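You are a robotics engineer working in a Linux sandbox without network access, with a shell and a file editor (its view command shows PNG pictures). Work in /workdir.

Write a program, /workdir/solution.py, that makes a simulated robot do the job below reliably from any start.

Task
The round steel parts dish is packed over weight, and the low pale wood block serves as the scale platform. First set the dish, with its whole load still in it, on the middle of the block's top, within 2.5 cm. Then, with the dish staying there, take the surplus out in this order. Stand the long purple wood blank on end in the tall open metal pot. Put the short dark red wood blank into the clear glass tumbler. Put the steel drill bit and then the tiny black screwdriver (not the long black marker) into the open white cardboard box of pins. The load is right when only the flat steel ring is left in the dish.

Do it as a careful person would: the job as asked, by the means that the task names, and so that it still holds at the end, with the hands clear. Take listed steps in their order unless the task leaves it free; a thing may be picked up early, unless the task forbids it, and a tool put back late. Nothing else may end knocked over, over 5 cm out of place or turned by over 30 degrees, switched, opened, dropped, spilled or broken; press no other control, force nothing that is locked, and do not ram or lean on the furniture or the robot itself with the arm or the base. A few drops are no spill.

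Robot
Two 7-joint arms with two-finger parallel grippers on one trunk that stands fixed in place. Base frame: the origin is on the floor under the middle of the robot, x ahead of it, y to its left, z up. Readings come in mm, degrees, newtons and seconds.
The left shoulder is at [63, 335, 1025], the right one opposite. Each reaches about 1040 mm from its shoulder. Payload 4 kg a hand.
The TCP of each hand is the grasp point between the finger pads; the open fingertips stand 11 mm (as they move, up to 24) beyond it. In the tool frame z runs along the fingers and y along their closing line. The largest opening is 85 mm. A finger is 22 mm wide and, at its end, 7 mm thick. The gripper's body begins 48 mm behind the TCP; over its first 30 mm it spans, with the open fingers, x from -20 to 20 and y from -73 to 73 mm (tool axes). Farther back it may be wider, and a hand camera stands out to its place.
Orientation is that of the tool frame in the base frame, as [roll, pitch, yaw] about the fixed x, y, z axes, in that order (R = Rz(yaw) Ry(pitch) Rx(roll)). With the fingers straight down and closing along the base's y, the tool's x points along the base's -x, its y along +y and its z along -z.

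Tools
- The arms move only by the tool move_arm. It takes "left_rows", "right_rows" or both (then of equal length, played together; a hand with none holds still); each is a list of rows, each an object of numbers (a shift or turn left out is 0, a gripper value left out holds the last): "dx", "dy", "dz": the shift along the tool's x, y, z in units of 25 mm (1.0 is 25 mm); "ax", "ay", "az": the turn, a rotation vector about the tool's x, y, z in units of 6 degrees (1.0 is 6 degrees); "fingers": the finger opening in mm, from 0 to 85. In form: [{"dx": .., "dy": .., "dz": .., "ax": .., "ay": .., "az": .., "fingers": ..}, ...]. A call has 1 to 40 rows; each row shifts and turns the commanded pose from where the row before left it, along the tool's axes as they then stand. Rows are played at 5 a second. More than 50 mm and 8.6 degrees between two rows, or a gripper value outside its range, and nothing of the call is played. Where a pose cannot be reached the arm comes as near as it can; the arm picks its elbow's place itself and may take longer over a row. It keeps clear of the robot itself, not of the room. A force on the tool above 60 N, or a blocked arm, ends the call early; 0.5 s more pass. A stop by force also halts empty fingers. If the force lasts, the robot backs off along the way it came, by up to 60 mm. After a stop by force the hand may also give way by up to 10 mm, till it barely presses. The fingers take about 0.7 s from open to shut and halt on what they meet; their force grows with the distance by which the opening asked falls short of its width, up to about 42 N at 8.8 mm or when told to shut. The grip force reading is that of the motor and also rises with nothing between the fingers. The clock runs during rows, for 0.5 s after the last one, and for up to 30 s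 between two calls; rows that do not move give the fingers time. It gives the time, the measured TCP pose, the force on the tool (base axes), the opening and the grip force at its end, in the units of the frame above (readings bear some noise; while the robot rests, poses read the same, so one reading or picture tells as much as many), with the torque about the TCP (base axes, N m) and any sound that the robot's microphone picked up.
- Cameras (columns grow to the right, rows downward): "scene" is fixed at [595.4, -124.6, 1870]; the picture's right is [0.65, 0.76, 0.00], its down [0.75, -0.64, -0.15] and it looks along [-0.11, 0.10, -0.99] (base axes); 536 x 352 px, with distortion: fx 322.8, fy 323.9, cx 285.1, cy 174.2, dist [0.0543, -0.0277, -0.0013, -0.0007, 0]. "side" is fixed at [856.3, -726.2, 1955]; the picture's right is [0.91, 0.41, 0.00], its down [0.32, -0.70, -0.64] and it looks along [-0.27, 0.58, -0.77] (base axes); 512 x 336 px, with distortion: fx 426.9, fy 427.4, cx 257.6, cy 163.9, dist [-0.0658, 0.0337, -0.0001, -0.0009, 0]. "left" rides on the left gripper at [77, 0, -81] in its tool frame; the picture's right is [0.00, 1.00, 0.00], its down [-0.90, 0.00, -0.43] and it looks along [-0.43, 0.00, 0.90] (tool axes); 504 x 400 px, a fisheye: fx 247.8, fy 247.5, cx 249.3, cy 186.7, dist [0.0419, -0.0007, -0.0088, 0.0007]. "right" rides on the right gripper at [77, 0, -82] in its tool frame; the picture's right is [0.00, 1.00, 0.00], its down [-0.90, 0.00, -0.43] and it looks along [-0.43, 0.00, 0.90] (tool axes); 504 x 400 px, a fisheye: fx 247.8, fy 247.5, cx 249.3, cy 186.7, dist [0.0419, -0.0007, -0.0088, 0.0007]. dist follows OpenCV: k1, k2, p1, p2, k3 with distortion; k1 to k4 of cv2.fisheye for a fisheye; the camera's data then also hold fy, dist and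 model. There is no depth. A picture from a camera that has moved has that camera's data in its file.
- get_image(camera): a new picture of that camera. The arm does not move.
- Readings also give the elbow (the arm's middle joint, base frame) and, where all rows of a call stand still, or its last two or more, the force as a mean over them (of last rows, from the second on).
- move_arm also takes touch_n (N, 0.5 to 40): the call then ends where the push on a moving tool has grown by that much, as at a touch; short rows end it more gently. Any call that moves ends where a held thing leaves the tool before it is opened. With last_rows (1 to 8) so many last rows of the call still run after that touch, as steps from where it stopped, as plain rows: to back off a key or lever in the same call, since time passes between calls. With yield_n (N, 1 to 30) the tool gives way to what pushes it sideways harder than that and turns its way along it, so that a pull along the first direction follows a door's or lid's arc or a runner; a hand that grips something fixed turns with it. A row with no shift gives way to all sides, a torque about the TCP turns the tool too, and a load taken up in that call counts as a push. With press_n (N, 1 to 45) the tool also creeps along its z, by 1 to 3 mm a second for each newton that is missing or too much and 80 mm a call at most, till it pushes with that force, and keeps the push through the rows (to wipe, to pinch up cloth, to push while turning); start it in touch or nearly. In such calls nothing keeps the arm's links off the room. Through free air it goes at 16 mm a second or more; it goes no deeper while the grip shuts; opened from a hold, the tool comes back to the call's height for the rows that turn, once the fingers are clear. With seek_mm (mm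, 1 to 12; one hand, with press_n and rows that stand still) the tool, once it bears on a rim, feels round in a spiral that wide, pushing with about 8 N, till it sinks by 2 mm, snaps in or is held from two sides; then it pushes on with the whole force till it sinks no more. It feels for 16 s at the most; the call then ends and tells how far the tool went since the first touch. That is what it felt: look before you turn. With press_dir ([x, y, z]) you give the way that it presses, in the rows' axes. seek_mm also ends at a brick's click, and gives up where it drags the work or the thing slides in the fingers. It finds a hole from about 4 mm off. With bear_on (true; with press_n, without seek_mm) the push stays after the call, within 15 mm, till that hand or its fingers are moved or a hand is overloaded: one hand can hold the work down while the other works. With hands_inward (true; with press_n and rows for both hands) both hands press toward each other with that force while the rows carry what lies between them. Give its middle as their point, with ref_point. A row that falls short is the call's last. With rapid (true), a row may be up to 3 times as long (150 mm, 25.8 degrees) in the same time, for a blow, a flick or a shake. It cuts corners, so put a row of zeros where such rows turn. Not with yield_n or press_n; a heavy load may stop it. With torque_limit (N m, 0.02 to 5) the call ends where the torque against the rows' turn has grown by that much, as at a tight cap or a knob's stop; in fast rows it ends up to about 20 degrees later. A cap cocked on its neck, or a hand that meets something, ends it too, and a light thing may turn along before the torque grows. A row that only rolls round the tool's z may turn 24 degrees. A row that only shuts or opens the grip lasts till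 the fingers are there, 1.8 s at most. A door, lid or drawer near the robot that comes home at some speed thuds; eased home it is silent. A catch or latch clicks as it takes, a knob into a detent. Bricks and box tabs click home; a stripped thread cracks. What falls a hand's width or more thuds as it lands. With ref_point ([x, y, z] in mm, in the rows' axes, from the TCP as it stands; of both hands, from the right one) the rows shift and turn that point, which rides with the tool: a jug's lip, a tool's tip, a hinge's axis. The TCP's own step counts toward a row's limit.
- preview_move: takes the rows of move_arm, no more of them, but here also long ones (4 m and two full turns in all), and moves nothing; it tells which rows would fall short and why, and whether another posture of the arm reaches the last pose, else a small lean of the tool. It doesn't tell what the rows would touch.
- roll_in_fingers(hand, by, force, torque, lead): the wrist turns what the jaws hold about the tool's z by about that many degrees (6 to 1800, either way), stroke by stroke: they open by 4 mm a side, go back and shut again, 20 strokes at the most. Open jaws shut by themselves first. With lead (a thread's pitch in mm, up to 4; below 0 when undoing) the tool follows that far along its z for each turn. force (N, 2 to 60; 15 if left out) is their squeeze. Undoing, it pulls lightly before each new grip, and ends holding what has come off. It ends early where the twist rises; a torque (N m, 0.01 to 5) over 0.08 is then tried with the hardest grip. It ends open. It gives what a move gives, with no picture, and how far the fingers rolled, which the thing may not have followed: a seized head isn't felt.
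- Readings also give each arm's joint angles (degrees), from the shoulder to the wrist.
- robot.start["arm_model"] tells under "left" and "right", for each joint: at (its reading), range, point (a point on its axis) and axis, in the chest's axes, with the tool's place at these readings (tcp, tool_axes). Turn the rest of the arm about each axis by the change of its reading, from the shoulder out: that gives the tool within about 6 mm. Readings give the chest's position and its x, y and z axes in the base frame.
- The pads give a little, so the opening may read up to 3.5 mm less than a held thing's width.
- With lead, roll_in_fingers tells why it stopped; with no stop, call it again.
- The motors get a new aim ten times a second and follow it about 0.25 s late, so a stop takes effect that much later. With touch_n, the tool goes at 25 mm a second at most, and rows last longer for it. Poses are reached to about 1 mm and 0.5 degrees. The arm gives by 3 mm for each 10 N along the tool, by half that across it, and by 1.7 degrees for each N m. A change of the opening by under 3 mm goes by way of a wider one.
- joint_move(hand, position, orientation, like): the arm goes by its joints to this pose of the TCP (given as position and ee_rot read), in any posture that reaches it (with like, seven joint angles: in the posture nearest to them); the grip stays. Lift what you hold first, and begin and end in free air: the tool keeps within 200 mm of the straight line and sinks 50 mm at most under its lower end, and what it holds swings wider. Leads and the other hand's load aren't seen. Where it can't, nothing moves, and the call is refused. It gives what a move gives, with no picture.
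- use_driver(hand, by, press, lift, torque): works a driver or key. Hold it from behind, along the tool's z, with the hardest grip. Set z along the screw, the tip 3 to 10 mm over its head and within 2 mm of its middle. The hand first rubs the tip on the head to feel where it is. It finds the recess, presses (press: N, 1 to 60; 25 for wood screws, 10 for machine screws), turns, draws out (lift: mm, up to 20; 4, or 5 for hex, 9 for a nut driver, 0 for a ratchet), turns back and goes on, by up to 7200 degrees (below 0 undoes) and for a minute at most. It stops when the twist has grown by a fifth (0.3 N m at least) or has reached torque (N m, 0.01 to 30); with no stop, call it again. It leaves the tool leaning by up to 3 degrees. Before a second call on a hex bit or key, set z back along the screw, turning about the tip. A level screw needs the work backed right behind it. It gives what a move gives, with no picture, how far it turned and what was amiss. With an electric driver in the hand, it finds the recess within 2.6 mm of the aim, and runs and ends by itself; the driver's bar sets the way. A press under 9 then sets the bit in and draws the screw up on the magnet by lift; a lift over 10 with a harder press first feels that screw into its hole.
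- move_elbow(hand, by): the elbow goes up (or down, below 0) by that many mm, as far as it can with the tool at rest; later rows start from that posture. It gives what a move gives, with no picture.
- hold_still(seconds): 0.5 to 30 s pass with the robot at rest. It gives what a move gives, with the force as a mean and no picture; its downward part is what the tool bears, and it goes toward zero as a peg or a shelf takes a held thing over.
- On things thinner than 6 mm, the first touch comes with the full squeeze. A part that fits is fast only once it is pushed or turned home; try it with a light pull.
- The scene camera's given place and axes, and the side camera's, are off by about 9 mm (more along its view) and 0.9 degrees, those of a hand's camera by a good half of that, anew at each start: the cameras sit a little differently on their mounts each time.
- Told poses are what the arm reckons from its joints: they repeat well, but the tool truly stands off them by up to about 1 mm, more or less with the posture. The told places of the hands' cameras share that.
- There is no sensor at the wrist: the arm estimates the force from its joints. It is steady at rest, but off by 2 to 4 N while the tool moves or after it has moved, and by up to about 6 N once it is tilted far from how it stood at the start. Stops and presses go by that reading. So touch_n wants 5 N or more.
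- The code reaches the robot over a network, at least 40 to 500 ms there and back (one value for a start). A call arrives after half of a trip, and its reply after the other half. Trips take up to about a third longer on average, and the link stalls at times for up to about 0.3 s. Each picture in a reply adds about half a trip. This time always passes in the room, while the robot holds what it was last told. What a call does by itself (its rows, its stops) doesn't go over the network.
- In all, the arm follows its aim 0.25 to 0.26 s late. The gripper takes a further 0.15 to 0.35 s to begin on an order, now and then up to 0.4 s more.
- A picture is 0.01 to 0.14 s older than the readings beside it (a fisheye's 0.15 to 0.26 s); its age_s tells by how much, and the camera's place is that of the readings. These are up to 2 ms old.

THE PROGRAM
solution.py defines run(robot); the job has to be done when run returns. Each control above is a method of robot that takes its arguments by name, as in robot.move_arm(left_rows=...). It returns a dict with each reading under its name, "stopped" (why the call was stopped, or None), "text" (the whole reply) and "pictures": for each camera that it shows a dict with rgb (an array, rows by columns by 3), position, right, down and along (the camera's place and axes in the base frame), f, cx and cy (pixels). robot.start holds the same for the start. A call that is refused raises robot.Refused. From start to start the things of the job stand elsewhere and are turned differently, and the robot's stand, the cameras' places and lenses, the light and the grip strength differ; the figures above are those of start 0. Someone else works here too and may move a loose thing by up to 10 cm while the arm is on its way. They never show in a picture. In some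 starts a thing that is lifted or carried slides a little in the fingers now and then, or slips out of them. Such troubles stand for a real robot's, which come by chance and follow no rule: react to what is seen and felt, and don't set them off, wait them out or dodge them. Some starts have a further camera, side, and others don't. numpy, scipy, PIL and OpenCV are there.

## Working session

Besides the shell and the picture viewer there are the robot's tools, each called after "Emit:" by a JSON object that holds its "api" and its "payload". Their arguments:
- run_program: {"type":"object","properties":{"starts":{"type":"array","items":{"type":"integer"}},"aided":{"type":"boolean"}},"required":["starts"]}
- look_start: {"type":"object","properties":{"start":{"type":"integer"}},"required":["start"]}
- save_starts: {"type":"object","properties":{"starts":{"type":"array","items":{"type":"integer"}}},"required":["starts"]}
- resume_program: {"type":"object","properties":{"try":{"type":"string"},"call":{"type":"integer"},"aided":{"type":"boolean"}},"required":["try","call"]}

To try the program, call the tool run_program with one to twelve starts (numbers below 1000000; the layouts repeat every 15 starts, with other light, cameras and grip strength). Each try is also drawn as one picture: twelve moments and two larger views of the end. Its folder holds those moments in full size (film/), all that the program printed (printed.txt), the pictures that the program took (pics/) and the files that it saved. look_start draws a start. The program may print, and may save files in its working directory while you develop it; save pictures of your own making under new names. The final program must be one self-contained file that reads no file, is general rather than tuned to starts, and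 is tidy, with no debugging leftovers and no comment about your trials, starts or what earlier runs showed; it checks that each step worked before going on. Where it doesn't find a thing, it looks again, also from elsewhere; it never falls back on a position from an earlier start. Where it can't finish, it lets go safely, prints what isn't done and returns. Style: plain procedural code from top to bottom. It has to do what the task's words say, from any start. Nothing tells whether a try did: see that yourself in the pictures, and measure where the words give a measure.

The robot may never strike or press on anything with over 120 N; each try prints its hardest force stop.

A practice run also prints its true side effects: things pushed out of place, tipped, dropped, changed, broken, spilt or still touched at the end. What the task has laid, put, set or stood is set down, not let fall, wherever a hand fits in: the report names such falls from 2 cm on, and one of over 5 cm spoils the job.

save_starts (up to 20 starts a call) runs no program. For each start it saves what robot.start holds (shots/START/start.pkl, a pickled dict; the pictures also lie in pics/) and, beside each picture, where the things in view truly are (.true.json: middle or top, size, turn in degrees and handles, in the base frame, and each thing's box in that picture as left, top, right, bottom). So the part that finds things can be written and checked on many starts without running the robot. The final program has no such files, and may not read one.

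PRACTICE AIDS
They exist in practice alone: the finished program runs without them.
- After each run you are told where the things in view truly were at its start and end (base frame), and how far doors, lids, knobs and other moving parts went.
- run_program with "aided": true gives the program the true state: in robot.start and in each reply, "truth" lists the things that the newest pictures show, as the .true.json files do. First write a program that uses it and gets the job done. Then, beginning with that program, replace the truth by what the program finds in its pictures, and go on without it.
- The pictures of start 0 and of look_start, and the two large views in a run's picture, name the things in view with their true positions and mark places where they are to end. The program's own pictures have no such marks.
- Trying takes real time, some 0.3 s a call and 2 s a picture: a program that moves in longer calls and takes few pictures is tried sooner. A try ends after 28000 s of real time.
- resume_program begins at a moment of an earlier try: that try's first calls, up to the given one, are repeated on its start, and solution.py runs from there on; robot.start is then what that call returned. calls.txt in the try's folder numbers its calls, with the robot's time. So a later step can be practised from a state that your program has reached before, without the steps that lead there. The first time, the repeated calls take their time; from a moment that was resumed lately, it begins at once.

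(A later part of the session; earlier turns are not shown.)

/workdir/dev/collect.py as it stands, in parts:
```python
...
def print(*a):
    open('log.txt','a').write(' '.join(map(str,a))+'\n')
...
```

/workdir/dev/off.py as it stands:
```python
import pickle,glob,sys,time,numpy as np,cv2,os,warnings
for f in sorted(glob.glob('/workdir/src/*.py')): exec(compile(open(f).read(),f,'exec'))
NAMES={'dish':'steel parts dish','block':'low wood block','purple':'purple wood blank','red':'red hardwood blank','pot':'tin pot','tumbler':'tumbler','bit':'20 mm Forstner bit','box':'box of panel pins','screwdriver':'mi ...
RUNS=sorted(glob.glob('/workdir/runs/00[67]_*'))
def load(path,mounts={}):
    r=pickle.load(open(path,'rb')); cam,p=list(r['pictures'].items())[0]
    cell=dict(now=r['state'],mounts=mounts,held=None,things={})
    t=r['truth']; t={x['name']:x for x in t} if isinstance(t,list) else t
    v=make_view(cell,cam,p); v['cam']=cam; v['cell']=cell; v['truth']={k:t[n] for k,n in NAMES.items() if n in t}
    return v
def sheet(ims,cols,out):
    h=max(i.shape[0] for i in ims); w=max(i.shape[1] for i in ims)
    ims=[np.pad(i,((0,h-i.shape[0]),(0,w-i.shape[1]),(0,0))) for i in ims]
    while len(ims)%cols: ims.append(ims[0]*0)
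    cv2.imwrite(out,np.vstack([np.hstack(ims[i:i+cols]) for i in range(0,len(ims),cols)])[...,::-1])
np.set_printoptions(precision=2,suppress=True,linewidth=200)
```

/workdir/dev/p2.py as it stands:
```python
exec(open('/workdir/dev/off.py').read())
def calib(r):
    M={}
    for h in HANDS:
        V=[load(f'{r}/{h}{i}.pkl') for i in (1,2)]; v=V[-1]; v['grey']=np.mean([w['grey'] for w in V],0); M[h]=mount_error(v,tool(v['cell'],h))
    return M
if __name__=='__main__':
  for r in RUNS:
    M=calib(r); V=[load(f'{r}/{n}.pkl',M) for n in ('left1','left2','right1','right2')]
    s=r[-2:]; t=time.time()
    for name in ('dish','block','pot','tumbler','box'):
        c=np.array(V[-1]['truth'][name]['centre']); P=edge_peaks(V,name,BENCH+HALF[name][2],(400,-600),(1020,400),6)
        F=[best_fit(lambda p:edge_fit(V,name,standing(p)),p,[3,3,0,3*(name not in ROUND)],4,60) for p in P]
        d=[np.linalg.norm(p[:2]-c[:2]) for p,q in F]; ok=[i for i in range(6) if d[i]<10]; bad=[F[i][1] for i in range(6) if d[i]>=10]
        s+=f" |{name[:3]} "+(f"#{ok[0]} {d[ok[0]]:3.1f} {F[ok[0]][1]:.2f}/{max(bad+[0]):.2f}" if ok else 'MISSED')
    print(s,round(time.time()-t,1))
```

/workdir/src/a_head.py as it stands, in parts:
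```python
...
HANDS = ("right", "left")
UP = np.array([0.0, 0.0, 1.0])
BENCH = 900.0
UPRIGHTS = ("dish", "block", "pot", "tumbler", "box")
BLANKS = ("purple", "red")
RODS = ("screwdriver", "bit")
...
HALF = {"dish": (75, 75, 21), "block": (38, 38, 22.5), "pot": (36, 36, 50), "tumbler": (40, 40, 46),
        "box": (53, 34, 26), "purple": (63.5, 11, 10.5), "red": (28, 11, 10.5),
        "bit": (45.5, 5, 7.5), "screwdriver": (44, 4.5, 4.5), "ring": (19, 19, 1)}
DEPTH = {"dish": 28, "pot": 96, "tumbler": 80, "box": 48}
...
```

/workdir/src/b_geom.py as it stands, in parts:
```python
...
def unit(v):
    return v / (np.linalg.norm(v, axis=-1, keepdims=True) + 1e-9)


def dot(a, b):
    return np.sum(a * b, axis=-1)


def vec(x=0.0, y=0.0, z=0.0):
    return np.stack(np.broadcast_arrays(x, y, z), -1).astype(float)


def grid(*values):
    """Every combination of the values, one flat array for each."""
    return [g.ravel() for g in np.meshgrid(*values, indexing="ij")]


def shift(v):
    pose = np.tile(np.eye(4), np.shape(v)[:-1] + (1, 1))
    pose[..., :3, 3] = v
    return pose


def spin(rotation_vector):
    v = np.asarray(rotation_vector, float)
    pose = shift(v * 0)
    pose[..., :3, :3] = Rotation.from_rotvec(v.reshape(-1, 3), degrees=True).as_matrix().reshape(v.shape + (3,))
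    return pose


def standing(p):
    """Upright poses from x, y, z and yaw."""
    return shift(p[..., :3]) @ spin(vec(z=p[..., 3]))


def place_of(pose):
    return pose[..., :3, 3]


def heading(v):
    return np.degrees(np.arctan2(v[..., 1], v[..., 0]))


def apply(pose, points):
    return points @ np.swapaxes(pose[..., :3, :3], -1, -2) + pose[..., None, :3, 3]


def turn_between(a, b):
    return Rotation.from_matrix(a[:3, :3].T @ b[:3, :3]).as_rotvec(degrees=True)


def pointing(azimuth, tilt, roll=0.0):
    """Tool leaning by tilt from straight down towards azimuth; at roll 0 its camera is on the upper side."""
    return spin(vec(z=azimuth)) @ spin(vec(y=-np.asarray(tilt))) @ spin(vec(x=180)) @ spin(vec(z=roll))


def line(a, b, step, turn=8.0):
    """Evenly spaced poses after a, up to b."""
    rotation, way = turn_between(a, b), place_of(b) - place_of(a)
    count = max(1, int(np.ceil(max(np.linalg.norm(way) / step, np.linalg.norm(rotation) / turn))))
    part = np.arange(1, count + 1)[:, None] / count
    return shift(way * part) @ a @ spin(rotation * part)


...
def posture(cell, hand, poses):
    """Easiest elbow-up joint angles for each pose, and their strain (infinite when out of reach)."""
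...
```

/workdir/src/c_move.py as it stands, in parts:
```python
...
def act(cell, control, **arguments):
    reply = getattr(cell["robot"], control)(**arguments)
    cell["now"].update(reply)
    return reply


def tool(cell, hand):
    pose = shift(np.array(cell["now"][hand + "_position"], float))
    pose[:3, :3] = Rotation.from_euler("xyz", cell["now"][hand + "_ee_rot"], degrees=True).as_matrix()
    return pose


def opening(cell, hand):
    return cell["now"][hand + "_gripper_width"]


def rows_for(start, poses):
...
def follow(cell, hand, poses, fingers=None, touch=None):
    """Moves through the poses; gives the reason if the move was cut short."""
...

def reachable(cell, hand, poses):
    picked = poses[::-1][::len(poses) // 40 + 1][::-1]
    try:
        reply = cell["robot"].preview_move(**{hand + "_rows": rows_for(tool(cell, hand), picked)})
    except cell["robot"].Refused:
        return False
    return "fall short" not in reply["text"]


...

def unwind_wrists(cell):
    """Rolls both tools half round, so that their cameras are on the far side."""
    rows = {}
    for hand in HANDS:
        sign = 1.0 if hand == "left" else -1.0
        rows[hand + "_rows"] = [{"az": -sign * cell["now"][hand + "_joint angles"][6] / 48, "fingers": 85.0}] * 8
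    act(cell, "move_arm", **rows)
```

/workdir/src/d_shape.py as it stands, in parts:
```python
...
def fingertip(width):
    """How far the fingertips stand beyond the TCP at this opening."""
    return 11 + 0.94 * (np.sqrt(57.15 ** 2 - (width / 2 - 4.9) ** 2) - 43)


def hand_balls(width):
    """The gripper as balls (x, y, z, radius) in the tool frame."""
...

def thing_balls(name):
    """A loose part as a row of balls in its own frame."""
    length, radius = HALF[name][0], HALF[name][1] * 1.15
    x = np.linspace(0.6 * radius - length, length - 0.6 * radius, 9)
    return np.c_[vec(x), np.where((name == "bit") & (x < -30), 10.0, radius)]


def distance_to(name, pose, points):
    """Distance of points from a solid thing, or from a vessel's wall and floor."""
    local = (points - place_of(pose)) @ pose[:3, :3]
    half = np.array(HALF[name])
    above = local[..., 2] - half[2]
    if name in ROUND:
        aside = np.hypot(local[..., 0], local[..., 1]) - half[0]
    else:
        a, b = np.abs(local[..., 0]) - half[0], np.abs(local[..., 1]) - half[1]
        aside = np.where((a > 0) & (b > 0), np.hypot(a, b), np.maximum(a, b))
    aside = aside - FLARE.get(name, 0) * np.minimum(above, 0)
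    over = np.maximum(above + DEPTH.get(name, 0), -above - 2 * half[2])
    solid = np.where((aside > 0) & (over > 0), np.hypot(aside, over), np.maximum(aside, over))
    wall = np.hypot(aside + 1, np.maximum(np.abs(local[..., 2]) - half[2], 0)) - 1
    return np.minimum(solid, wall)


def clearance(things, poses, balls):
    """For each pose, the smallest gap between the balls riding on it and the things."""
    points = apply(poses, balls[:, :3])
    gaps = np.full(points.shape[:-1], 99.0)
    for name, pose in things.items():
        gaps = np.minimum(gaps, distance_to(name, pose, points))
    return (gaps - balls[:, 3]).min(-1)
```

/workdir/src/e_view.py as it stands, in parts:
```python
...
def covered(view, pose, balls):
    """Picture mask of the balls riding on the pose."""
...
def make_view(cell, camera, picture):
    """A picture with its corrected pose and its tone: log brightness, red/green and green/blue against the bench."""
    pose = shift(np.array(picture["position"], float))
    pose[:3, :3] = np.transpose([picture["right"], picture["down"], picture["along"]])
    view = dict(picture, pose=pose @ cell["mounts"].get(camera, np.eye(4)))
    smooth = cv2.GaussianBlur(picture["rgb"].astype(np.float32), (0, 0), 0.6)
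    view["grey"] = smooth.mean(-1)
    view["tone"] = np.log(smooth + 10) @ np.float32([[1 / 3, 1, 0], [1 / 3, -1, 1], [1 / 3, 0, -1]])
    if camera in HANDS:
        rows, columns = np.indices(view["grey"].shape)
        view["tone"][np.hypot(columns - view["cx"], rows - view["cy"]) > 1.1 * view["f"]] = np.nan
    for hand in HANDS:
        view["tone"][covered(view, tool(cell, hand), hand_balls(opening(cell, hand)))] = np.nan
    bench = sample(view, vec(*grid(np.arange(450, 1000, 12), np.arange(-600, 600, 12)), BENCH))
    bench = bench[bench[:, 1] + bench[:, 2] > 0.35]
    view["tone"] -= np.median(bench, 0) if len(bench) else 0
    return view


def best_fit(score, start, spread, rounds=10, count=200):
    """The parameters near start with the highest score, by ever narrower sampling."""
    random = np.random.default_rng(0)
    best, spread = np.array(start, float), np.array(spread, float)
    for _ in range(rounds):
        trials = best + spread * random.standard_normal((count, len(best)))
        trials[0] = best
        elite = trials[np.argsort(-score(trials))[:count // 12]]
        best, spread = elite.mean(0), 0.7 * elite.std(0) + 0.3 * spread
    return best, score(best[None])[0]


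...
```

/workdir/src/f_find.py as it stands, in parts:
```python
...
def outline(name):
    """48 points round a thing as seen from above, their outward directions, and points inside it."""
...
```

```bash
cd /workdir && cat >> src/a_head.py <<'EOF'

JOBS = {"dish": "block", "purple": "pot", "red": "tumbler", "bit": "box", "screwdriver": "box"}
LOAD = ("purple", "red", "bit", "screwdriver", "ring")
# Grips to choose from: places along the part, leans of the tool, openings, and the fingertips' height over the floor.
GRIPS = {"purple": ((-48, -40, -30), (30, 40, 50), (38, 30), 2.0), "red": ((-19, -14, -8), (30, 40, 50, 60), (36, 30), 2.0),
         "bit": ((-8, 0, 8), (-15, 0, 15), (24, 18), 3.5), "screwdriver": ((-14, -22), (-15, 0, 15), (22, 17), 2.0)}
# The finger opening while a thing is held, and the one that lets it go.
HELD = {"dish": (0.8, 9), "purple": (17, 26), "red": (17, 26), "bit": (5.5, 13), "screwdriver": (5, 12)}
RELEASE = {"dish": 24, "purple": 34, "red": 28, "bit": 17, "screwdriver": 17}
EOF
python3 - <<'EOF'
s=open('/workdir/src/d_shape.py').read()
a=s.index('def thing_balls'); b=s.index('def distance_to')
s=s[:a]+'''def thing_balls(name):
    """A thing that gets carried, as balls in its own frame."""
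    if name == "dish":
        around = spin(vec(z=np.arange(0, 360, 9)))[:, :3, 0]
        rings = [np.c_[around * radius + UP * z, np.full(40, size)] for radius, z, size in ((70, 15, 6), (54, 0, 12))]
        return np.r_[rings[0], rings[1], [(0, 0, 0, 21)], rings[1][::4] * (0.6, 0.6, 1, 1.75)]
    length, radius = HALF[name][0], HALF[name][1]
    if name in BLANKS:
        x, y, z = grid(np.linspace(5 - length, length - 5, int(length / 4)), (-6, 6), (-5.5, 5.5))
        return np.c_[x, y, z, x * 0 + 6]
    x = np.linspace(radius - length, length - radius, 15)
    return np.r_[np.c_[vec(x), x * 0 + radius], [(-36, 0, 0, 9.5)] if name == "bit" else np.zeros((0, 4))]


def ridden(pose, balls):
    return np.c_[apply(pose, balls[:, :3]), balls[:, 3]]


def tool_balls(cell, hand):
    """The gripper as it stands, with what it holds."""
    balls = hand_balls(opening(cell, hand))
    if hand in cell["held"]:
        name, hold = cell["held"][hand]
        balls = np.r_[balls, ridden(hold, thing_balls(name))]
    return balls


def lowest(poses, balls):
    return (apply(poses, balls[:, :3])[..., 2] - balls[:, 3]).min(-1)


def floor_of(name, pose):
    """Height of the face on which a thing bears others."""
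    return pose[2, 3] + HALF[name][2] - DEPTH.get(name, 0)


'''+s[b:]
s=s.replace('''    """Distance of points from a solid thing, or from a vessel's wall and floor."""''','''    """Distance of points from a solid thing, or from a vessel's wall."""''')
a=s.index('    over = np.maximum(above'); b=s.index('def clearance')
s=s[:a]+'''    over = np.abs(local[..., 2]) - half[2]
    if name in DEPTH:
        return np.hypot(aside + 1, np.maximum(over, 0)) - 1
    return np.where((aside > 0) & (over > 0), np.hypot(aside, over), np.maximum(aside, over))


'''+s[b:]
s+='''

def without(things, *names):
    return {name: pose for name, pose in things.items() if name not in names}


def is_in(things, name, vessel):
    return np.linalg.norm((place_of(things[name]) - place_of(things[vessel]))[:2]) < HALF[vessel][1] - 5
'''
open('/workdir/src/d_shape.py','w').write(s)
s=open('/workdir/src/e_view.py').read()
s=s.replace('''        view["tone"][covered(view, tool(cell, hand), hand_balls(opening(cell, hand)))] = np.nan
''','''        view["tone"][covered(view, tool(cell, hand), hand_balls(opening(cell, hand)))] = np.nan
''')
s=s.replace('''def best_fit(''','''def look(cell, camera):
    return make_view(cell, camera, act(cell, "get_image", camera=camera)["pictures"][camera])


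def blot(views, things):
    """The pictures with these things blotted out."""
    views = [dict(view, tone=view["tone"].copy()) for view in views]
    for view in views:
        for name, pose in things.items():
            view["tone"][covered(view, pose, thing_balls(name))] = np.nan
    return views


def best_fit(''')
open('/workdir/src/e_view.py','w').write(s)
s=open('/workdir/src/c_move.py').read()
a=s.index('def reachable'); 
s=s[:a]+'''def set_fingers(cell, hand, width):
    act(cell, "move_arm", **{hand + "_rows": [{"fingers": float(width)}, {}]})


def reachable(cell, hand, poses):
    picked = poses[::-1][::len(poses) // 40 + 1][::-1]
    try:
        reply = cell["robot"].preview_move(**{hand + "_rows": rows_for(tool(cell, hand), picked)})
    except cell["robot"].Refused:
        return False
    return "fall short" not in reply["text"]


def raised(pose, by):
    return shift(UP * max(by, 0)) @ pose


def sweep(a, b, axis, twist, step):
    """Poses from a to b that swing the tool's axis the short way, and twist about it by about the given angle."""
    first, last = a[:3, :3] @ axis, b[:3, :3] @ axis
    swing = unit(np.cross(first, last)) * np.degrees(np.arccos(np.clip(first @ last, -1, 1)))
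    roll = turn_between(spin(swing) @ a, b) @ axis
    roll += 360 * round((twist - roll) / 360)
    way = place_of(b) - place_of(a)
    count = int(np.hypot(np.linalg.norm(way) / step, np.hypot(np.linalg.norm(swing), roll) / min(8, step / 4))) + 1
    part = np.convolve(np.ones(count), np.ones(3)).cumsum()[:, None] / (3 * count)
    return shift(place_of(a) + way * part) @ spin(swing * part) @ shift(-place_of(a)) @ a @ spin(axis * roll * part)


def route(cell, hand, goal, twist):
    """A path to the goal that rises just enough to pass over everything."""
    start, balls = tool(cell, hand), tool_balls(cell, hand)
    name, hold = cell["held"].get(hand, (None, None))
    axis, step = (hold[:3, 2], 18) if name == "dish" else (UP, 28 if name else 45)
    things = without(cell["things"], name, *LOAD * (name == "dish"))
    for level in min(start[2, 3], goal[2, 3]) + np.arange(0, 200, 15):
        a, b = raised(start, level - start[2, 3]), raised(goal, level - goal[2, 3])
        across = sweep(a, b, axis, twist, step)
        if clearance(things, across, balls).min() > 18 and lowest(across, balls).min() > BENCH + 55:
            break
    return np.concatenate([line(start, a, step), across, line(b, goal, step), [goal]])


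def swing(cell, hand, goal):
    """Goes by the joints to high above the goal, into the easiest posture."""
    balls, start = tool_balls(cell, hand), tool(cell, hand)
    follow(cell, hand, line(start, raised(start, BENCH + 200 - lowest(start, balls)), 30))
    high = raised(goal, BENCH + 200 - lowest(goal, balls))
    act(cell, "joint_move", hand=hand, position=place_of(high).tolist(), like=posture(cell, hand, high)[0].tolist(),
        orientation=Rotation.from_matrix(high[:3, :3]).as_euler("xyz", degrees=True).tolist())


def travel(cell, hand, goal, then=(), fingers=None):
    """Brings the tool to the goal, in a posture from which it can go on through the further poses."""
    other = HANDS[1 - HANDS.index(hand)]
    if cell["busy"] == other:
        park(cell, other)
    cell["busy"] = hand
    level = cell["held"].get(hand, (None,))[0] == "dish"
    for attempt in range(2):
        wrist = (posture(cell, hand, goal)[0][6] - cell["now"][hand + "_joint angles"][6]) * (1 if hand == "left" else -1)
        for twist in (0,) if level else (wrist, 0):
            path = route(cell, hand, goal, twist)
            if reachable(cell, hand, np.array([*path, *then])):
                return not follow(cell, hand, path, fingers)
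        if attempt or level:
            return False
        try:
            swing(cell, hand, goal)
        except cell["robot"].Refused:
            return False


def park(cell, hand):
    side = 1 if hand == "left" else -1
    cell["busy"] = None
    travel(cell, hand, shift(vec(440, side * 500, 1200)) @ pointing(side * 10, 10), fingers=85)
    cell["busy"] = None


'''+s[s.index('def unwind_wrists'):]
open('/workdir/src/c_move.py','w').write(s)
EOF
cat > src/g_plan.py <<'EOF'


# ---------------------------------------------------------------- planning grips, set-downs and viewpoints

def tightness(gap, wanted):
    """A cost that grows as a gap falls short of the wanted one."""
    return np.where(gap < -1, np.inf, 6 * np.clip(1 - gap / wanted, 0, None) ** 2)


def support(things, name):
    """Height of the floor under a loose part."""
    return floor_of("dish", things["dish"]) if is_in(things, name, "dish") else BENCH


def grips_on(things, name):
    """Tool poses that grip the thing, the opening to come with, and what each costs."""
    if name == "dish":
        bearing, roll = grid(np.arange(0, 360, 15), (90, -90))
        grips = things[name] @ spin(vec(z=bearing)) @ shift(vec(63.5, 0, -4)) @ pointing(180, 20, roll) @ shift(vec(z=-24.5))
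        balls, parts = hand_balls(24), {part: things[part] for part in LOAD if part in things}
        cost = tightness(clearance(parts, grips, balls), 8) + tightness(clearance(without(things, name, *LOAD), grips, balls), 25)
        return grips, np.full(len(grips), 24), cost
    alongs, leans, widths, over_floor = GRIPS[name]
    along, lean, roll, end = grid(alongs, leans, (0, 180), (0, 180) if name in BLANKS else (0,))
    grips = things[name] @ spin(vec(z=end)) @ shift(vec(along)) @ pointing(0, lean, roll) @ shift(vec(z=-16))
    corners = np.c_[vec((-11, 11), 0, fingertip(10)), (0, 0)]
    back = np.maximum(support(things, name) + over_floor - lowest(grips, corners), 0) / -grips[:, 2, 2]
    grips = grips @ shift(vec(z=-back))
    parts = {part: things[part] for part in BLANKS + RODS if part in things and part != name}
    fixed = without(things, *LOAD)
    costs = np.array([tightness(clearance(parts, grips, hand_balls(width)) + 2, 7) + 12 / (width - 2 * HALF[name][1])
                      + tightness(clearance(fixed, grips, hand_balls(width)), 7) for width in widths])
    cost = costs.min(0) + (back / 7) ** 2 * (name in BLANKS) + np.abs(lean) / 20 * (name in RODS)
    return grips, np.take(widths, costs.argmin(0)), cost


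def spots_for(things, name, yaw):
    """Poses in which the thing may be let go, and what each costs."""
    goal = JOBS[name]
    if name == "dish":
        choices = (yaw,), (0,), (0,), (0,)
    elif name == "purple":
        choices = np.arange(0, 360, 15), (-90, 90), (0,), (0,)
    elif name == "red":
        choices = np.arange(0, 360, 30), (-90, -75, -60, -45, 45, 60, 75, 90), (-12, -6, 0, 6, 12), (0, 6, 12, 18)
    else:
        choices = heading(things[goal][:3, 0]) + np.array([0, 180]), (-12, 0, 12), (0,), (0, 5, 10, 15)
    bearing, pitch, aside, gap = grid(*choices)
    spots = shift(place_of(things[goal])) @ spin(vec(z=bearing)) @ shift(vec(aside)) @ spin(vec(y=pitch))
    height = np.abs(spots[:, 2, :3]) @ HALF[name]
    spots[:, 2, 3] = floor_of(goal, things[goal]) + height + gap
    cost = gap / 5 + np.abs(pitch) / 12 * (name in RODS)
    if name == "red":
        cost += tightness(clearance({goal: things[goal]}, spots, thing_balls(name)), 8)
    return spots, cost


def best_release(cell, things, hand, name, hold, yaw=None, near=None):
    """The tool pose for letting go of a thing held like this, and its cost."""
    spots, cost = spots_for(things, name, yaw)
    poses = spots @ np.linalg.inv(hold)
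    keep = (poses[:, 2, 2] < -0.4) & (poses[:, 2, 3] > spots[:, 2, 3]) & np.isfinite(cost)
    if not keep.any():
        return None, np.inf
    poses, cost, balls = poses[keep], cost[keep], hand_balls(RELEASE[name])
    cost += np.maximum(posture(cell, hand, poses)[1], posture(cell, hand, raised(poses, 110))[1])
    others = without(things, name, JOBS[name], *LOAD)
    cost += tightness(clearance(others, poses, balls), 20)
    cost += tightness(clearance({JOBS[name]: things[JOBS[name]]}, poses, balls), 7)
    if near is not None:
        cost += 3 * np.linalg.norm(poses[:, :3, :3] - near[:3, :3], axis=(1, 2))
    return poses[cost.argmin()], cost.min()


def best_transfer(cell, things, name, yaw=None):
    """The cheapest way to bring a thing to its place: hand, grip, opening and the pose for letting go."""
    grips, widths, grip_cost = grips_on(things, name)
    for failed in cell["failed grips"]:
        grip_cost = grip_cost + 3 * (np.linalg.norm((grips - failed) * (1, 1, 1, 0.02), axis=(1, 2)) < 0.4)
    best = {"cost": np.inf}
    for hand in HANDS:
        joints, strain = posture(cell, hand, grips)
        costs = grip_cost + np.maximum(strain, posture(cell, hand, raised(grips, 80))[1]) + 0.7 * (hand != cell["busy"])
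        for index in np.argsort(costs):
            if costs[index] >= best["cost"]:
                break
            release, cost = best_release(cell, things, hand, name, np.linalg.inv(grips[index]) @ things[name], yaw)
            if name == "dish" and cost < np.inf:
                way = posture(cell, hand, raised(line(grips[index], release, 40), 100))
                cost += way[1].max() if np.abs(np.diff([joints[index], *way[0]], axis=0)).max() < 60 else np.inf
            if costs[index] + cost < best["cost"]:
                best = dict(cost=costs[index] + cost, hand=hand, grip=grips[index], width=widths[index], release=release, yaw=yaw)
    return best


def best_dish_transfer(cell):
    """As best_transfer, with the dish turned so that the blanks can be taken out well afterwards."""
    things, best = cell["things"], {"cost": np.inf}
    for turn in (0, 25, -25, 55, -55, 90, -90, 130, -130, 170):
        if abs(turn) / 15 + 8 > best["cost"]:
            break
        yaw = heading(things["dish"][:3, 0]) + turn
        plan = best_transfer(cell, things, "dish", yaw)
        carry = spots_for(things, "dish", yaw)[0][0] @ np.linalg.inv(things["dish"])
        later = {name: carry @ pose if is_in(things, name, "dish") else pose for name, pose in things.items()}
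        plan["cost"] += abs(turn) / 15
        for name in BLANKS:
            if name in later and plan["cost"] < best["cost"]:
                plan["cost"] += min(best_transfer(cell, later, name)["cost"], 40)
                del later[name]
        best = min(best, plan, key=lambda option: option["cost"])
    return best


def viewpoints(cell, hand, name, turns, height):
    """Tool poses with one of these turns from which the hand's camera sees the thing well, and their costs."""
    camera = shift(vec(77, 0, -81.5)) @ spin(vec(y=-25.5))
    pose, balls = cell["things"][name], tool_balls(cell, hand)
    if hand not in cell["held"]:
        balls = hand_balls(85)
    x, y, z, index = grid(np.arange(-200, 201, 40), np.arange(-200, 201, 40), (height, height + 50), np.arange(len(turns)))
    target = apply(pose, outline(name if name in UPRIGHTS else "ring")[0][::4])
    poses = shift(target.mean(0) + vec(x, y, z) - (turns[index] @ camera)[:, :3, 3]) @ turns[index]
    sight = unit(apply(np.linalg.inv(poses @ camera), target))
    local = apply(np.linalg.inv(camera), balls[:, :3])
    reach = np.sqrt(np.clip(1 - (balls[:, 3] + 4) ** 2 / dot(local, local), 0, 1))
    front = local[:, 2] > 30
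    hidden = (np.float32(sight) @ np.float32(unit(local[front])).T > reach[front]).any(-1)
    hidden |= (np.abs(sight[..., 0]) > 0.6) | (sight[..., 2] < 0.62)
    cost = 14 * hidden.mean(-1) + (np.hypot(x, y) / z / 0.55) ** 2 + z / 80 + 4 * (1 - sight[..., 2].mean(-1))
    keep = np.argsort(cost)[:400]
    poses, cost = poses[keep], cost[keep]
    carried = cell["held"].get(hand, (None,))[0]
    gap = clearance(without(cell["things"], carried, *LOAD * (carried == "dish")), poses, balls)
    gap = np.minimum(gap, lowest(poses, balls) - BENCH - 35)
    return poses, cost + posture(cell, hand, poses)[1] + tightness(gap - 22, 25)
EOF
cat > dev/p12.py <<'EOF'
exec(open('/workdir/dev/p2.py').read().split("if __name__")[0])
def world(tr):
    T={n:standing(np.array([*tr[n]['centre'][:2],BENCH+HALF[n][2],tr[n]['yaw']])) for n in UPRIGHTS}
    for n,yaw,p in (('purple',90,6),('red',89,0),('bit',-32,0),('screwdriver',3,0)): T[n]=standing(np.array([*tr[n]['centre'],yaw]))@spin(vec(y=p))
    return T
def desc(p,T,n):
    if p['cost']==np.inf: return f' |{n[:3]} NONE'
    g,r=p['grip'],p['release']; h=np.linalg.inv(g)@T[n]; s=r@h
    tilt=lambda q:np.degrees(np.arccos(-q[2,2]))
    return f" |{n[:3]} {p['hand'][0]} c{p['cost']:.1f} w{p['width']} t{tilt(g):.0f}>{tilt(r):.0f}"+(f" z{s[2,3]:.0f} p{np.degrees(np.arcsin(abs(s[2,0]))):.0f}" if n in('red','bit') else '')
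if __name__=='__main__':
  for k in range(15):
    st=pickle.load(open(f'shots/{k}/start.pkl','rb')); tr={}
    r=[r for r in RUNS if int(r[-2:])%15==k][0]; tr=load(f'{r}/scene.pkl')['truth']
    cell=dict(now=st,arms=st['arm_model'],things=world(tr),held={},busy='right'); cell['failed grips']=[]
    T=cell['things']; t=time.time(); p=best_dish_transfer(cell); s=f"{k:2d} turn{p['yaw']+90:4.0f} {time.time()-t:.0f}s"+desc(p,T,'dish')
    carry=p['release']@np.linalg.inv(p['grip']); T={n:carry@P if is_in(T,n,'dish') else P for n,P in T.items()}
    for n in ('purple','red','bit','screwdriver'):
        p=best_transfer(cell,T,n); s+=desc(p,T,n)
        if p['cost']<np.inf: T[n]=p['release']@np.linalg.inv(p['grip'])@T[n]
    print(s)
EOF
sed -i "s/held=None/held={}/" dev/off.py; python3 dev/p12.py
```

```text
 0 turn   0 1s |dis r c7.2 w24 t20>20 |pur r c1.0 w38 t24>60 |red r c5.3 w36 t30>15 z957 p45 |bit r c2.1 w24 t0>12 z921 p12 |scr r c3.2 w17 t0>12
 1 turn   0 1s |dis r c7.8 w24 t20>20 |pur r c2.3 w38 t24>60 |red r c5.5 w36 t30>15 z957 p45 |bit r c3.7 w24 t15>27 z926 p12 |scr l c4.1 w17 t15>3
 2 turn   0 1s |dis r c8.1 w24 t20>20 |pur r c1.7 w38 t34>50 |red r c6.4 w36 t30>15 z957 p45 |bit r c2.6 w24 t15>3 z921 p12 |scr r c3.3 w17 t15>3
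 3 turn -25 1s |dis r c8.0 w24 t20>20 |pur r c1.0 w38 t24>60 |red r c5.3 w36 t30>15 z957 p45 |bit NONE |scr NONE
 4 turn   0 1s |dis r c8.4 w24 t20>20 |pur r c3.2 w38 t24>60 |red r c5.3 w36 t30>15 z957 p45 |bit l c3.3 w24 t15>3 z921 p12 |scr l c4.0 w17 t15>3
 5 turn   0 1s |dis r c6.9 w24 t20>20 |pur r c1.2 w38 t24>60 |red r c5.3 w36 t30>15 z957 p45 |bit r c2.1 w24 t0>12 z921 p12 |scr r c3.2 w17 t0>12
 6 turn   0 1s |dis r c6.4 w24 t20>20 |pur r c1.1 w38 t24>60 |red r c5.3 w36 t30>15 z957 p45 |bit r c2.5 w24 t0>12 z921 p12 |scr r c3.9 w17 t0>12
 7 turn   0 1s |dis r c6.4 w24 t20>20 |pur r c1.1 w38 t24>60 |red r c5.3 w36 t30>15 z957 p45 |bit l c4.4 w24 t15>27 z926 p12 |scr l c5.3 w17 t0>12
 8 turn -90 4s |dis r c14.1 w24 t20>20 |pur l c1.8 w38 t24>60 |red r c6.0 w36 t30>15 z957 p45 |bit r c3.4 w24 t0>12 z926 p12 |scr r c4.2 w17 t0>12
 9 turn -25 1s |dis r c8.2 w24 t20>20 |pur r c1.1 w38 t24>60 |red r c5.4 w36 t30>15 z957 p45 |bit r c6.3 w24 t15>3 z921 p12 |scr r c5.1 w17 t15>3
10 turn   0 0s |dis r c8.9 w24 t20>20 |pur r c1.9 w38 t34>50 |red r c7.0 w36 t30>15 z957 p45 |bit r c2.6 w24 t15>3 z921 p12 |scr r c3.3 w17 t15>3
11 turn   0 1s |dis r c6.8 w24 t20>20 |pur r c1.1 w38 t24>60 |red r c5.6 w36 t30>15 z957 p45 |bit r c2.1 w24 t0>12 z921 p12 |scr r c2.8 w17 t0>12
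12 turn   0 1s |dis r c6.6 w24 t20>20 |pur r c1.1 w38 t24>60 |red r c5.3 w36 t30>15 z957 p45 |bit r c2.1 w24 t0>12 z921 p12 |scr r c2.7 w17 t0>12
13 turn   0 1s |dis r c8.1 w24 t20>20 |pur r c0.9 w38 t24>60 |red r c6.3 w30 t30>30 z959 p60 |bit NONE |scr l c13.9 w17 t15>27
14 turn   0 1s |dis r c7.7 w24 t20>20 |pur r c1.6 w38 t24>60 |red r c6.0 w36 t30>15 z957 p45 |bit r c4.0 w24 t0>12 z921 p12 |scr r c4.8 w17 t0>12
```

```bash
cd /workdir && python3 - <<'EOF'
s=open('/workdir/src/g_plan.py').read()
a=s.index('def spots_for'); b=s.index('def best_release')
s=s[:a]+'''def spots_for(things, name, yaw):
    """Poses in which the thing may be let go, and what each costs."""
    goal = JOBS[name]
    if name == "dish":
        choices = yaw, 0, 0, 0, 0
    elif name == "purple":
        choices = np.arange(0, 360, 15), (-90, 90), 0, 0, 0
    elif name == "red":
        choices = np.arange(0, 360, 30), (-90, -75, -60, -45, 45, 60, 75, 90), (-15, -10, -5, 0, 5, 10, 15), 0, (0, 4, 8, 13, 20)
    else:
        choices = heading(things[goal][:3, 0]) + np.array([0, 180]), (-24, -12, 0, 12, 24), 0, (-30, -15, 0, 15, 30), (0, 5, 10, 17)
    bearing, pitch, along, roll, gap = grid(*choices)
    spots = shift(place_of(things[goal])) @ spin(vec(z=bearing)) @ shift(vec(along, roll * 0.45)) @ spin(vec(y=pitch))
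    spots[:, 2, 3] = floor_of(goal, things[goal]) + np.abs(spots[:, 2, :3]) @ HALF[name] + gap
    cost = gap / 3 + (np.abs(pitch) + np.abs(roll)) / 12 * (name in RODS)
    if name == "red":
        cost += tightness(clearance({goal: things[goal]}, spots, thing_balls(name)), 6)
    return spots @ spin(vec(roll)), cost


'''+s[b:]
s=s.replace("cost += tightness(clearance({JOBS[name]: things[JOBS[name]]}, poses, balls), 7)","cost += tightness(clearance({JOBS[name]: things[JOBS[name]]}, poses, balls), 6)")
open('/workdir/src/g_plan.py','w').write(s)
s=open('/workdir/dev/p12.py').read()
s=s.replace("if n in('red','bit') else '')","if n in('red','bit') else '')+(f\" a{-np.linalg.inv(h)[0,3]:.0f} g{clearance({'t':0} and {JOBS[n]:T[JOBS[n]]},r,hand_balls(RELEASE[n])):.1f}\" if n=='red' else '')")
open('/workdir/dev/p12.py','w').write(s)
EOF
python3 dev/p12.py; python3 - <<'EOF'
exec(open('/workdir/dev/p12.py').read().split("if __name__")[0])
T=world(load(RUNS[0]+'/scene.pkl')['truth']); T.pop('purple'); T={n:P for n,P in T.items() if is_in(T,n,'dish')}
g,w,c=grips_on(T,'red'); A=np.array(grid(*GRIPS['red'][:2],(0,180),(0,180))).T
for i in np.argsort(c)[:24:2]: print(A[i],w[i],round(c[i],1),clearance({'dish':T['dish']},g[i],hand_balls(w[i])).round(1),(np.linalg.inv(T['red'])@g[i]@[0,0,24,1])[:3])
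EOF
```

```text
 0 turn   0 2s |dis r c8.8 w24 t20>20 |pur r c1.0 w38 t24>60 |red r c7.0 w30 t30>15 z952 p45 a25 g6.0 |bit r c1.9 w24 t0>12 z921 p12 |scr r c3.1 w17 t0>12
 1 turn   0 2s |dis r c9.4 w24 t20>20 |pur r c2.3 w38 t24>60 |red r c7.1 w30 t30>15 z952 p45 a25 g6.0 |bit r c3.8 w24 t15>39 z929 p24 |scr l c4.1 w17 t15>3
 2 turn   0 2s |dis r c9.9 w24 t20>20 |pur r c1.7 w38 t34>50 |red r c8.2 w30 t30>15 z952 p45 a25 g6.0 |bit r c2.6 w24 t15>3 z921 p12 |scr r c3.3 w17 t15>3
 3 turn -25 3s |dis r c9.7 w24 t20>20 |pur r c1.0 w38 t24>60 |red r c7.0 w30 t30>15 z952 p45 a25 g6.0 |bit r c5.7 w24 t15>17 z929 p24 |scr r c6.7 w17 t15>17
 4 turn   0 3s |dis r c10.1 w24 t20>20 |pur r c3.2 w38 t24>60 |red r c7.0 w30 t30>15 z952 p45 a25 g6.0 |bit l c3.3 w24 t15>3 z921 p12 |scr l c4.0 w17 t15>3
 5 turn   0 2s |dis r c8.6 w24 t20>20 |pur r c1.2 w38 t24>60 |red r c7.0 w30 t30>15 z952 p45 a25 g6.0 |bit r c1.9 w24 t0>12 z921 p12 |scr r c3.1 w17 t0>12
 6 turn   0 1s |dis r c8.1 w24 t20>20 |pur r c1.1 w38 t24>60 |red r c7.0 w30 t30>15 z952 p45 a25 g6.0 |bit r c2.3 w24 t0>12 z921 p12 |scr r c4.3 w17 t0>12
 7 turn   0 2s |dis r c8.1 w24 t20>20 |pur r c1.1 w38 t24>60 |red r c7.0 w30 t30>15 z952 p45 a25 g6.0 |bit l c4.4 w24 t15>39 z929 p24 |scr l c4.5 w17 t0>24
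 8 turn -90 10s |dis r c15.8 w24 t20>20 |pur l c1.8 w38 t24>60 |red r c7.7 w30 t30>15 z952 p45 a25 g6.0 |bit r c3.0 w24 t0>24 z929 p24 |scr r c3.8 w22 t15>39
 9 turn -25 3s |dis r c9.9 w24 t20>20 |pur r c1.1 w38 t24>60 |red r c7.1 w30 t30>15 z952 p45 a25 g6.0 |bit r c6.3 w24 t15>3 z921 p12 |scr r c5.1 w17 t15>3
10 turn -25 2s |dis r c9.7 w24 t20>20 |pur r c1.0 w38 t24>60 |red r c7.0 w30 t30>15 z952 p45 a25 g6.0 |bit r c2.7 w24 t15>3 z921 p12 |scr r c3.3 w17 t15>3
11 turn   0 2s |dis r c8.6 w24 t20>20 |pur r c1.1 w38 t24>60 |red r c7.4 w30 t30>15 z952 p45 a25 g6.0 |bit r c1.9 w24 t0>12 z921 p12 |scr r c2.7 w17 t0>12
12 turn   0 3s |dis r c8.3 w24 t20>20 |pur r c1.1 w38 t24>60 |red r c7.0 w30 t30>15 z952 p45 a25 g6.0 |bit r c1.9 w24 t0>12 z921 p12 |scr r c2.6 w17 t0>12
13 turn   0 6s |dis r c10.2 w24 t20>20 |pur r c0.9 w38 t24>60 |red r c8.4 w30 t30>30 z954 p60 a25 g4.1 |bit r c5.0 w24 t15>39 z929 p24 |scr r c7.0 w17 t0>28
14 turn   0 1s |dis r c9.4 w24 t20>20 |pur r c1.6 w38 t24>60 |red r c7.8 w30 t30>15 z952 p45 a25 g6.0 |bit r c3.8 w24 t0>12 z921 p12 |scr r c4.7 w17 t0>12Traceback (most recent call last):
  File "<stdin>", line 1, in <module>
  File "<string>", line 1
    exec(open('/workdir/dev/p2.py').read().split("
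                                                 ^
SyntaxError: unterminated string literal (detected at line 1)
```

```bash
cd /workdir && sed -i 's/.split("if __name__")\[0\]/.split("\\nif __name__")[0]/' dev/p12.py && python3 - <<'EOF'
exec(open('/workdir/dev/p12.py').read().split("\nif __name__")[0])
T=world(load(RUNS[0]+'/scene.pkl')['truth']); T.pop('purple'); T={n:P for n,P in T.items() if is_in(T,n,'dish')}
g,w,c=grips_on(T,'red'); A=np.array(grid(*GRIPS['red'][:2],(0,180),(0,180))).T
for i in np.argsort(c)[:30:2]:
    b=hand_balls(w[i]); d=distance_to('dish',T['dish'],apply(g[i],b[:,:3]))-b[:,3]
    print(A[i],w[i],round(c[i],1),d.min().round(1),b[d.argmin()],clearance(without(T,'dish','red'),g[i],b).round(1),(np.linalg.inv(T['red'])@g[i]@[0,0,24,1])[:3])
EOF
```

```text
[ -8  30 180   0] 36 1.5 7.5 [  4.   -26.    10.87   4.5 ] 6.2 [-6.71 -0.   -2.24]
[ -8  30 180 180] 30 2.4 5.4 [ 12.    24.   -21.54   7.  ] 5.2 [ 6.71  0.   -2.24]
[-14  30 180   0] 30 2.6 7.4 [ 12.   -24.   -21.54   7.  ] 3.0 [-12.71  -0.    -2.24]
[ -8  40 180   0] 30 4.0 3.6 [ 12.   -24.   -21.54   7.  ] 4.6 [-7.41 -0.   -0.7 ]
[ -8  40 180 180] 36 5.6 1.7 [ 4.   26.   -5.13  4.5 ] 3.5 [ 7.41  0.   -0.7 ]
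[-14  30 180 180] 30 6.3 3.2 [ 4.   23.   11.46  4.5 ] 0.6 [12.71  0.   -2.24]
[-19  30   0   0] 30 6.7 6.1 [-12.    24.   -21.54   7.  ] -1.1 [-17.71  -0.    -2.24]
[-14  40 180   0] 30 8.2 1.5 [ 12.   -24.   -21.54   7.  ] 1.0 [-13.41  -0.    -0.7 ]
[-14  40 180 180] 30 10.7 0.8 [ 4.   23.   -4.54  4.5 ] -0.3 [13.41  0.   -0.7 ]
[-19  60   0 180] 36 inf -6.2 [ -7.    34.   -24.13   7.  ] -4.5 [21.9   0.    1.68]
[-19  50 180 180] 36 inf -5.0 [ 4.   26.   10.87  4.5 ] -4.1 [19.74  0.    0.62]
[-19  50   0 180] 36 inf -5.0 [ -4.   -26.    10.87   4.5 ] -4.1 [19.74  0.    0.62]
[-19  60 180 180] 36 inf -6.2 [  7.   -34.   -24.13   7.  ] -4.5 [21.9   0.    1.68]
[-19  30   0 180] 36 inf -1.9 [ -4.   -26.    10.87   4.5 ] -4.0 [17.71  0.   -2.24]
[-19  40   0   0] 36 inf 1.1 [-12.    27.   -22.13   7.  ] -3.2 [-18.41  -0.    -0.7 ]
```

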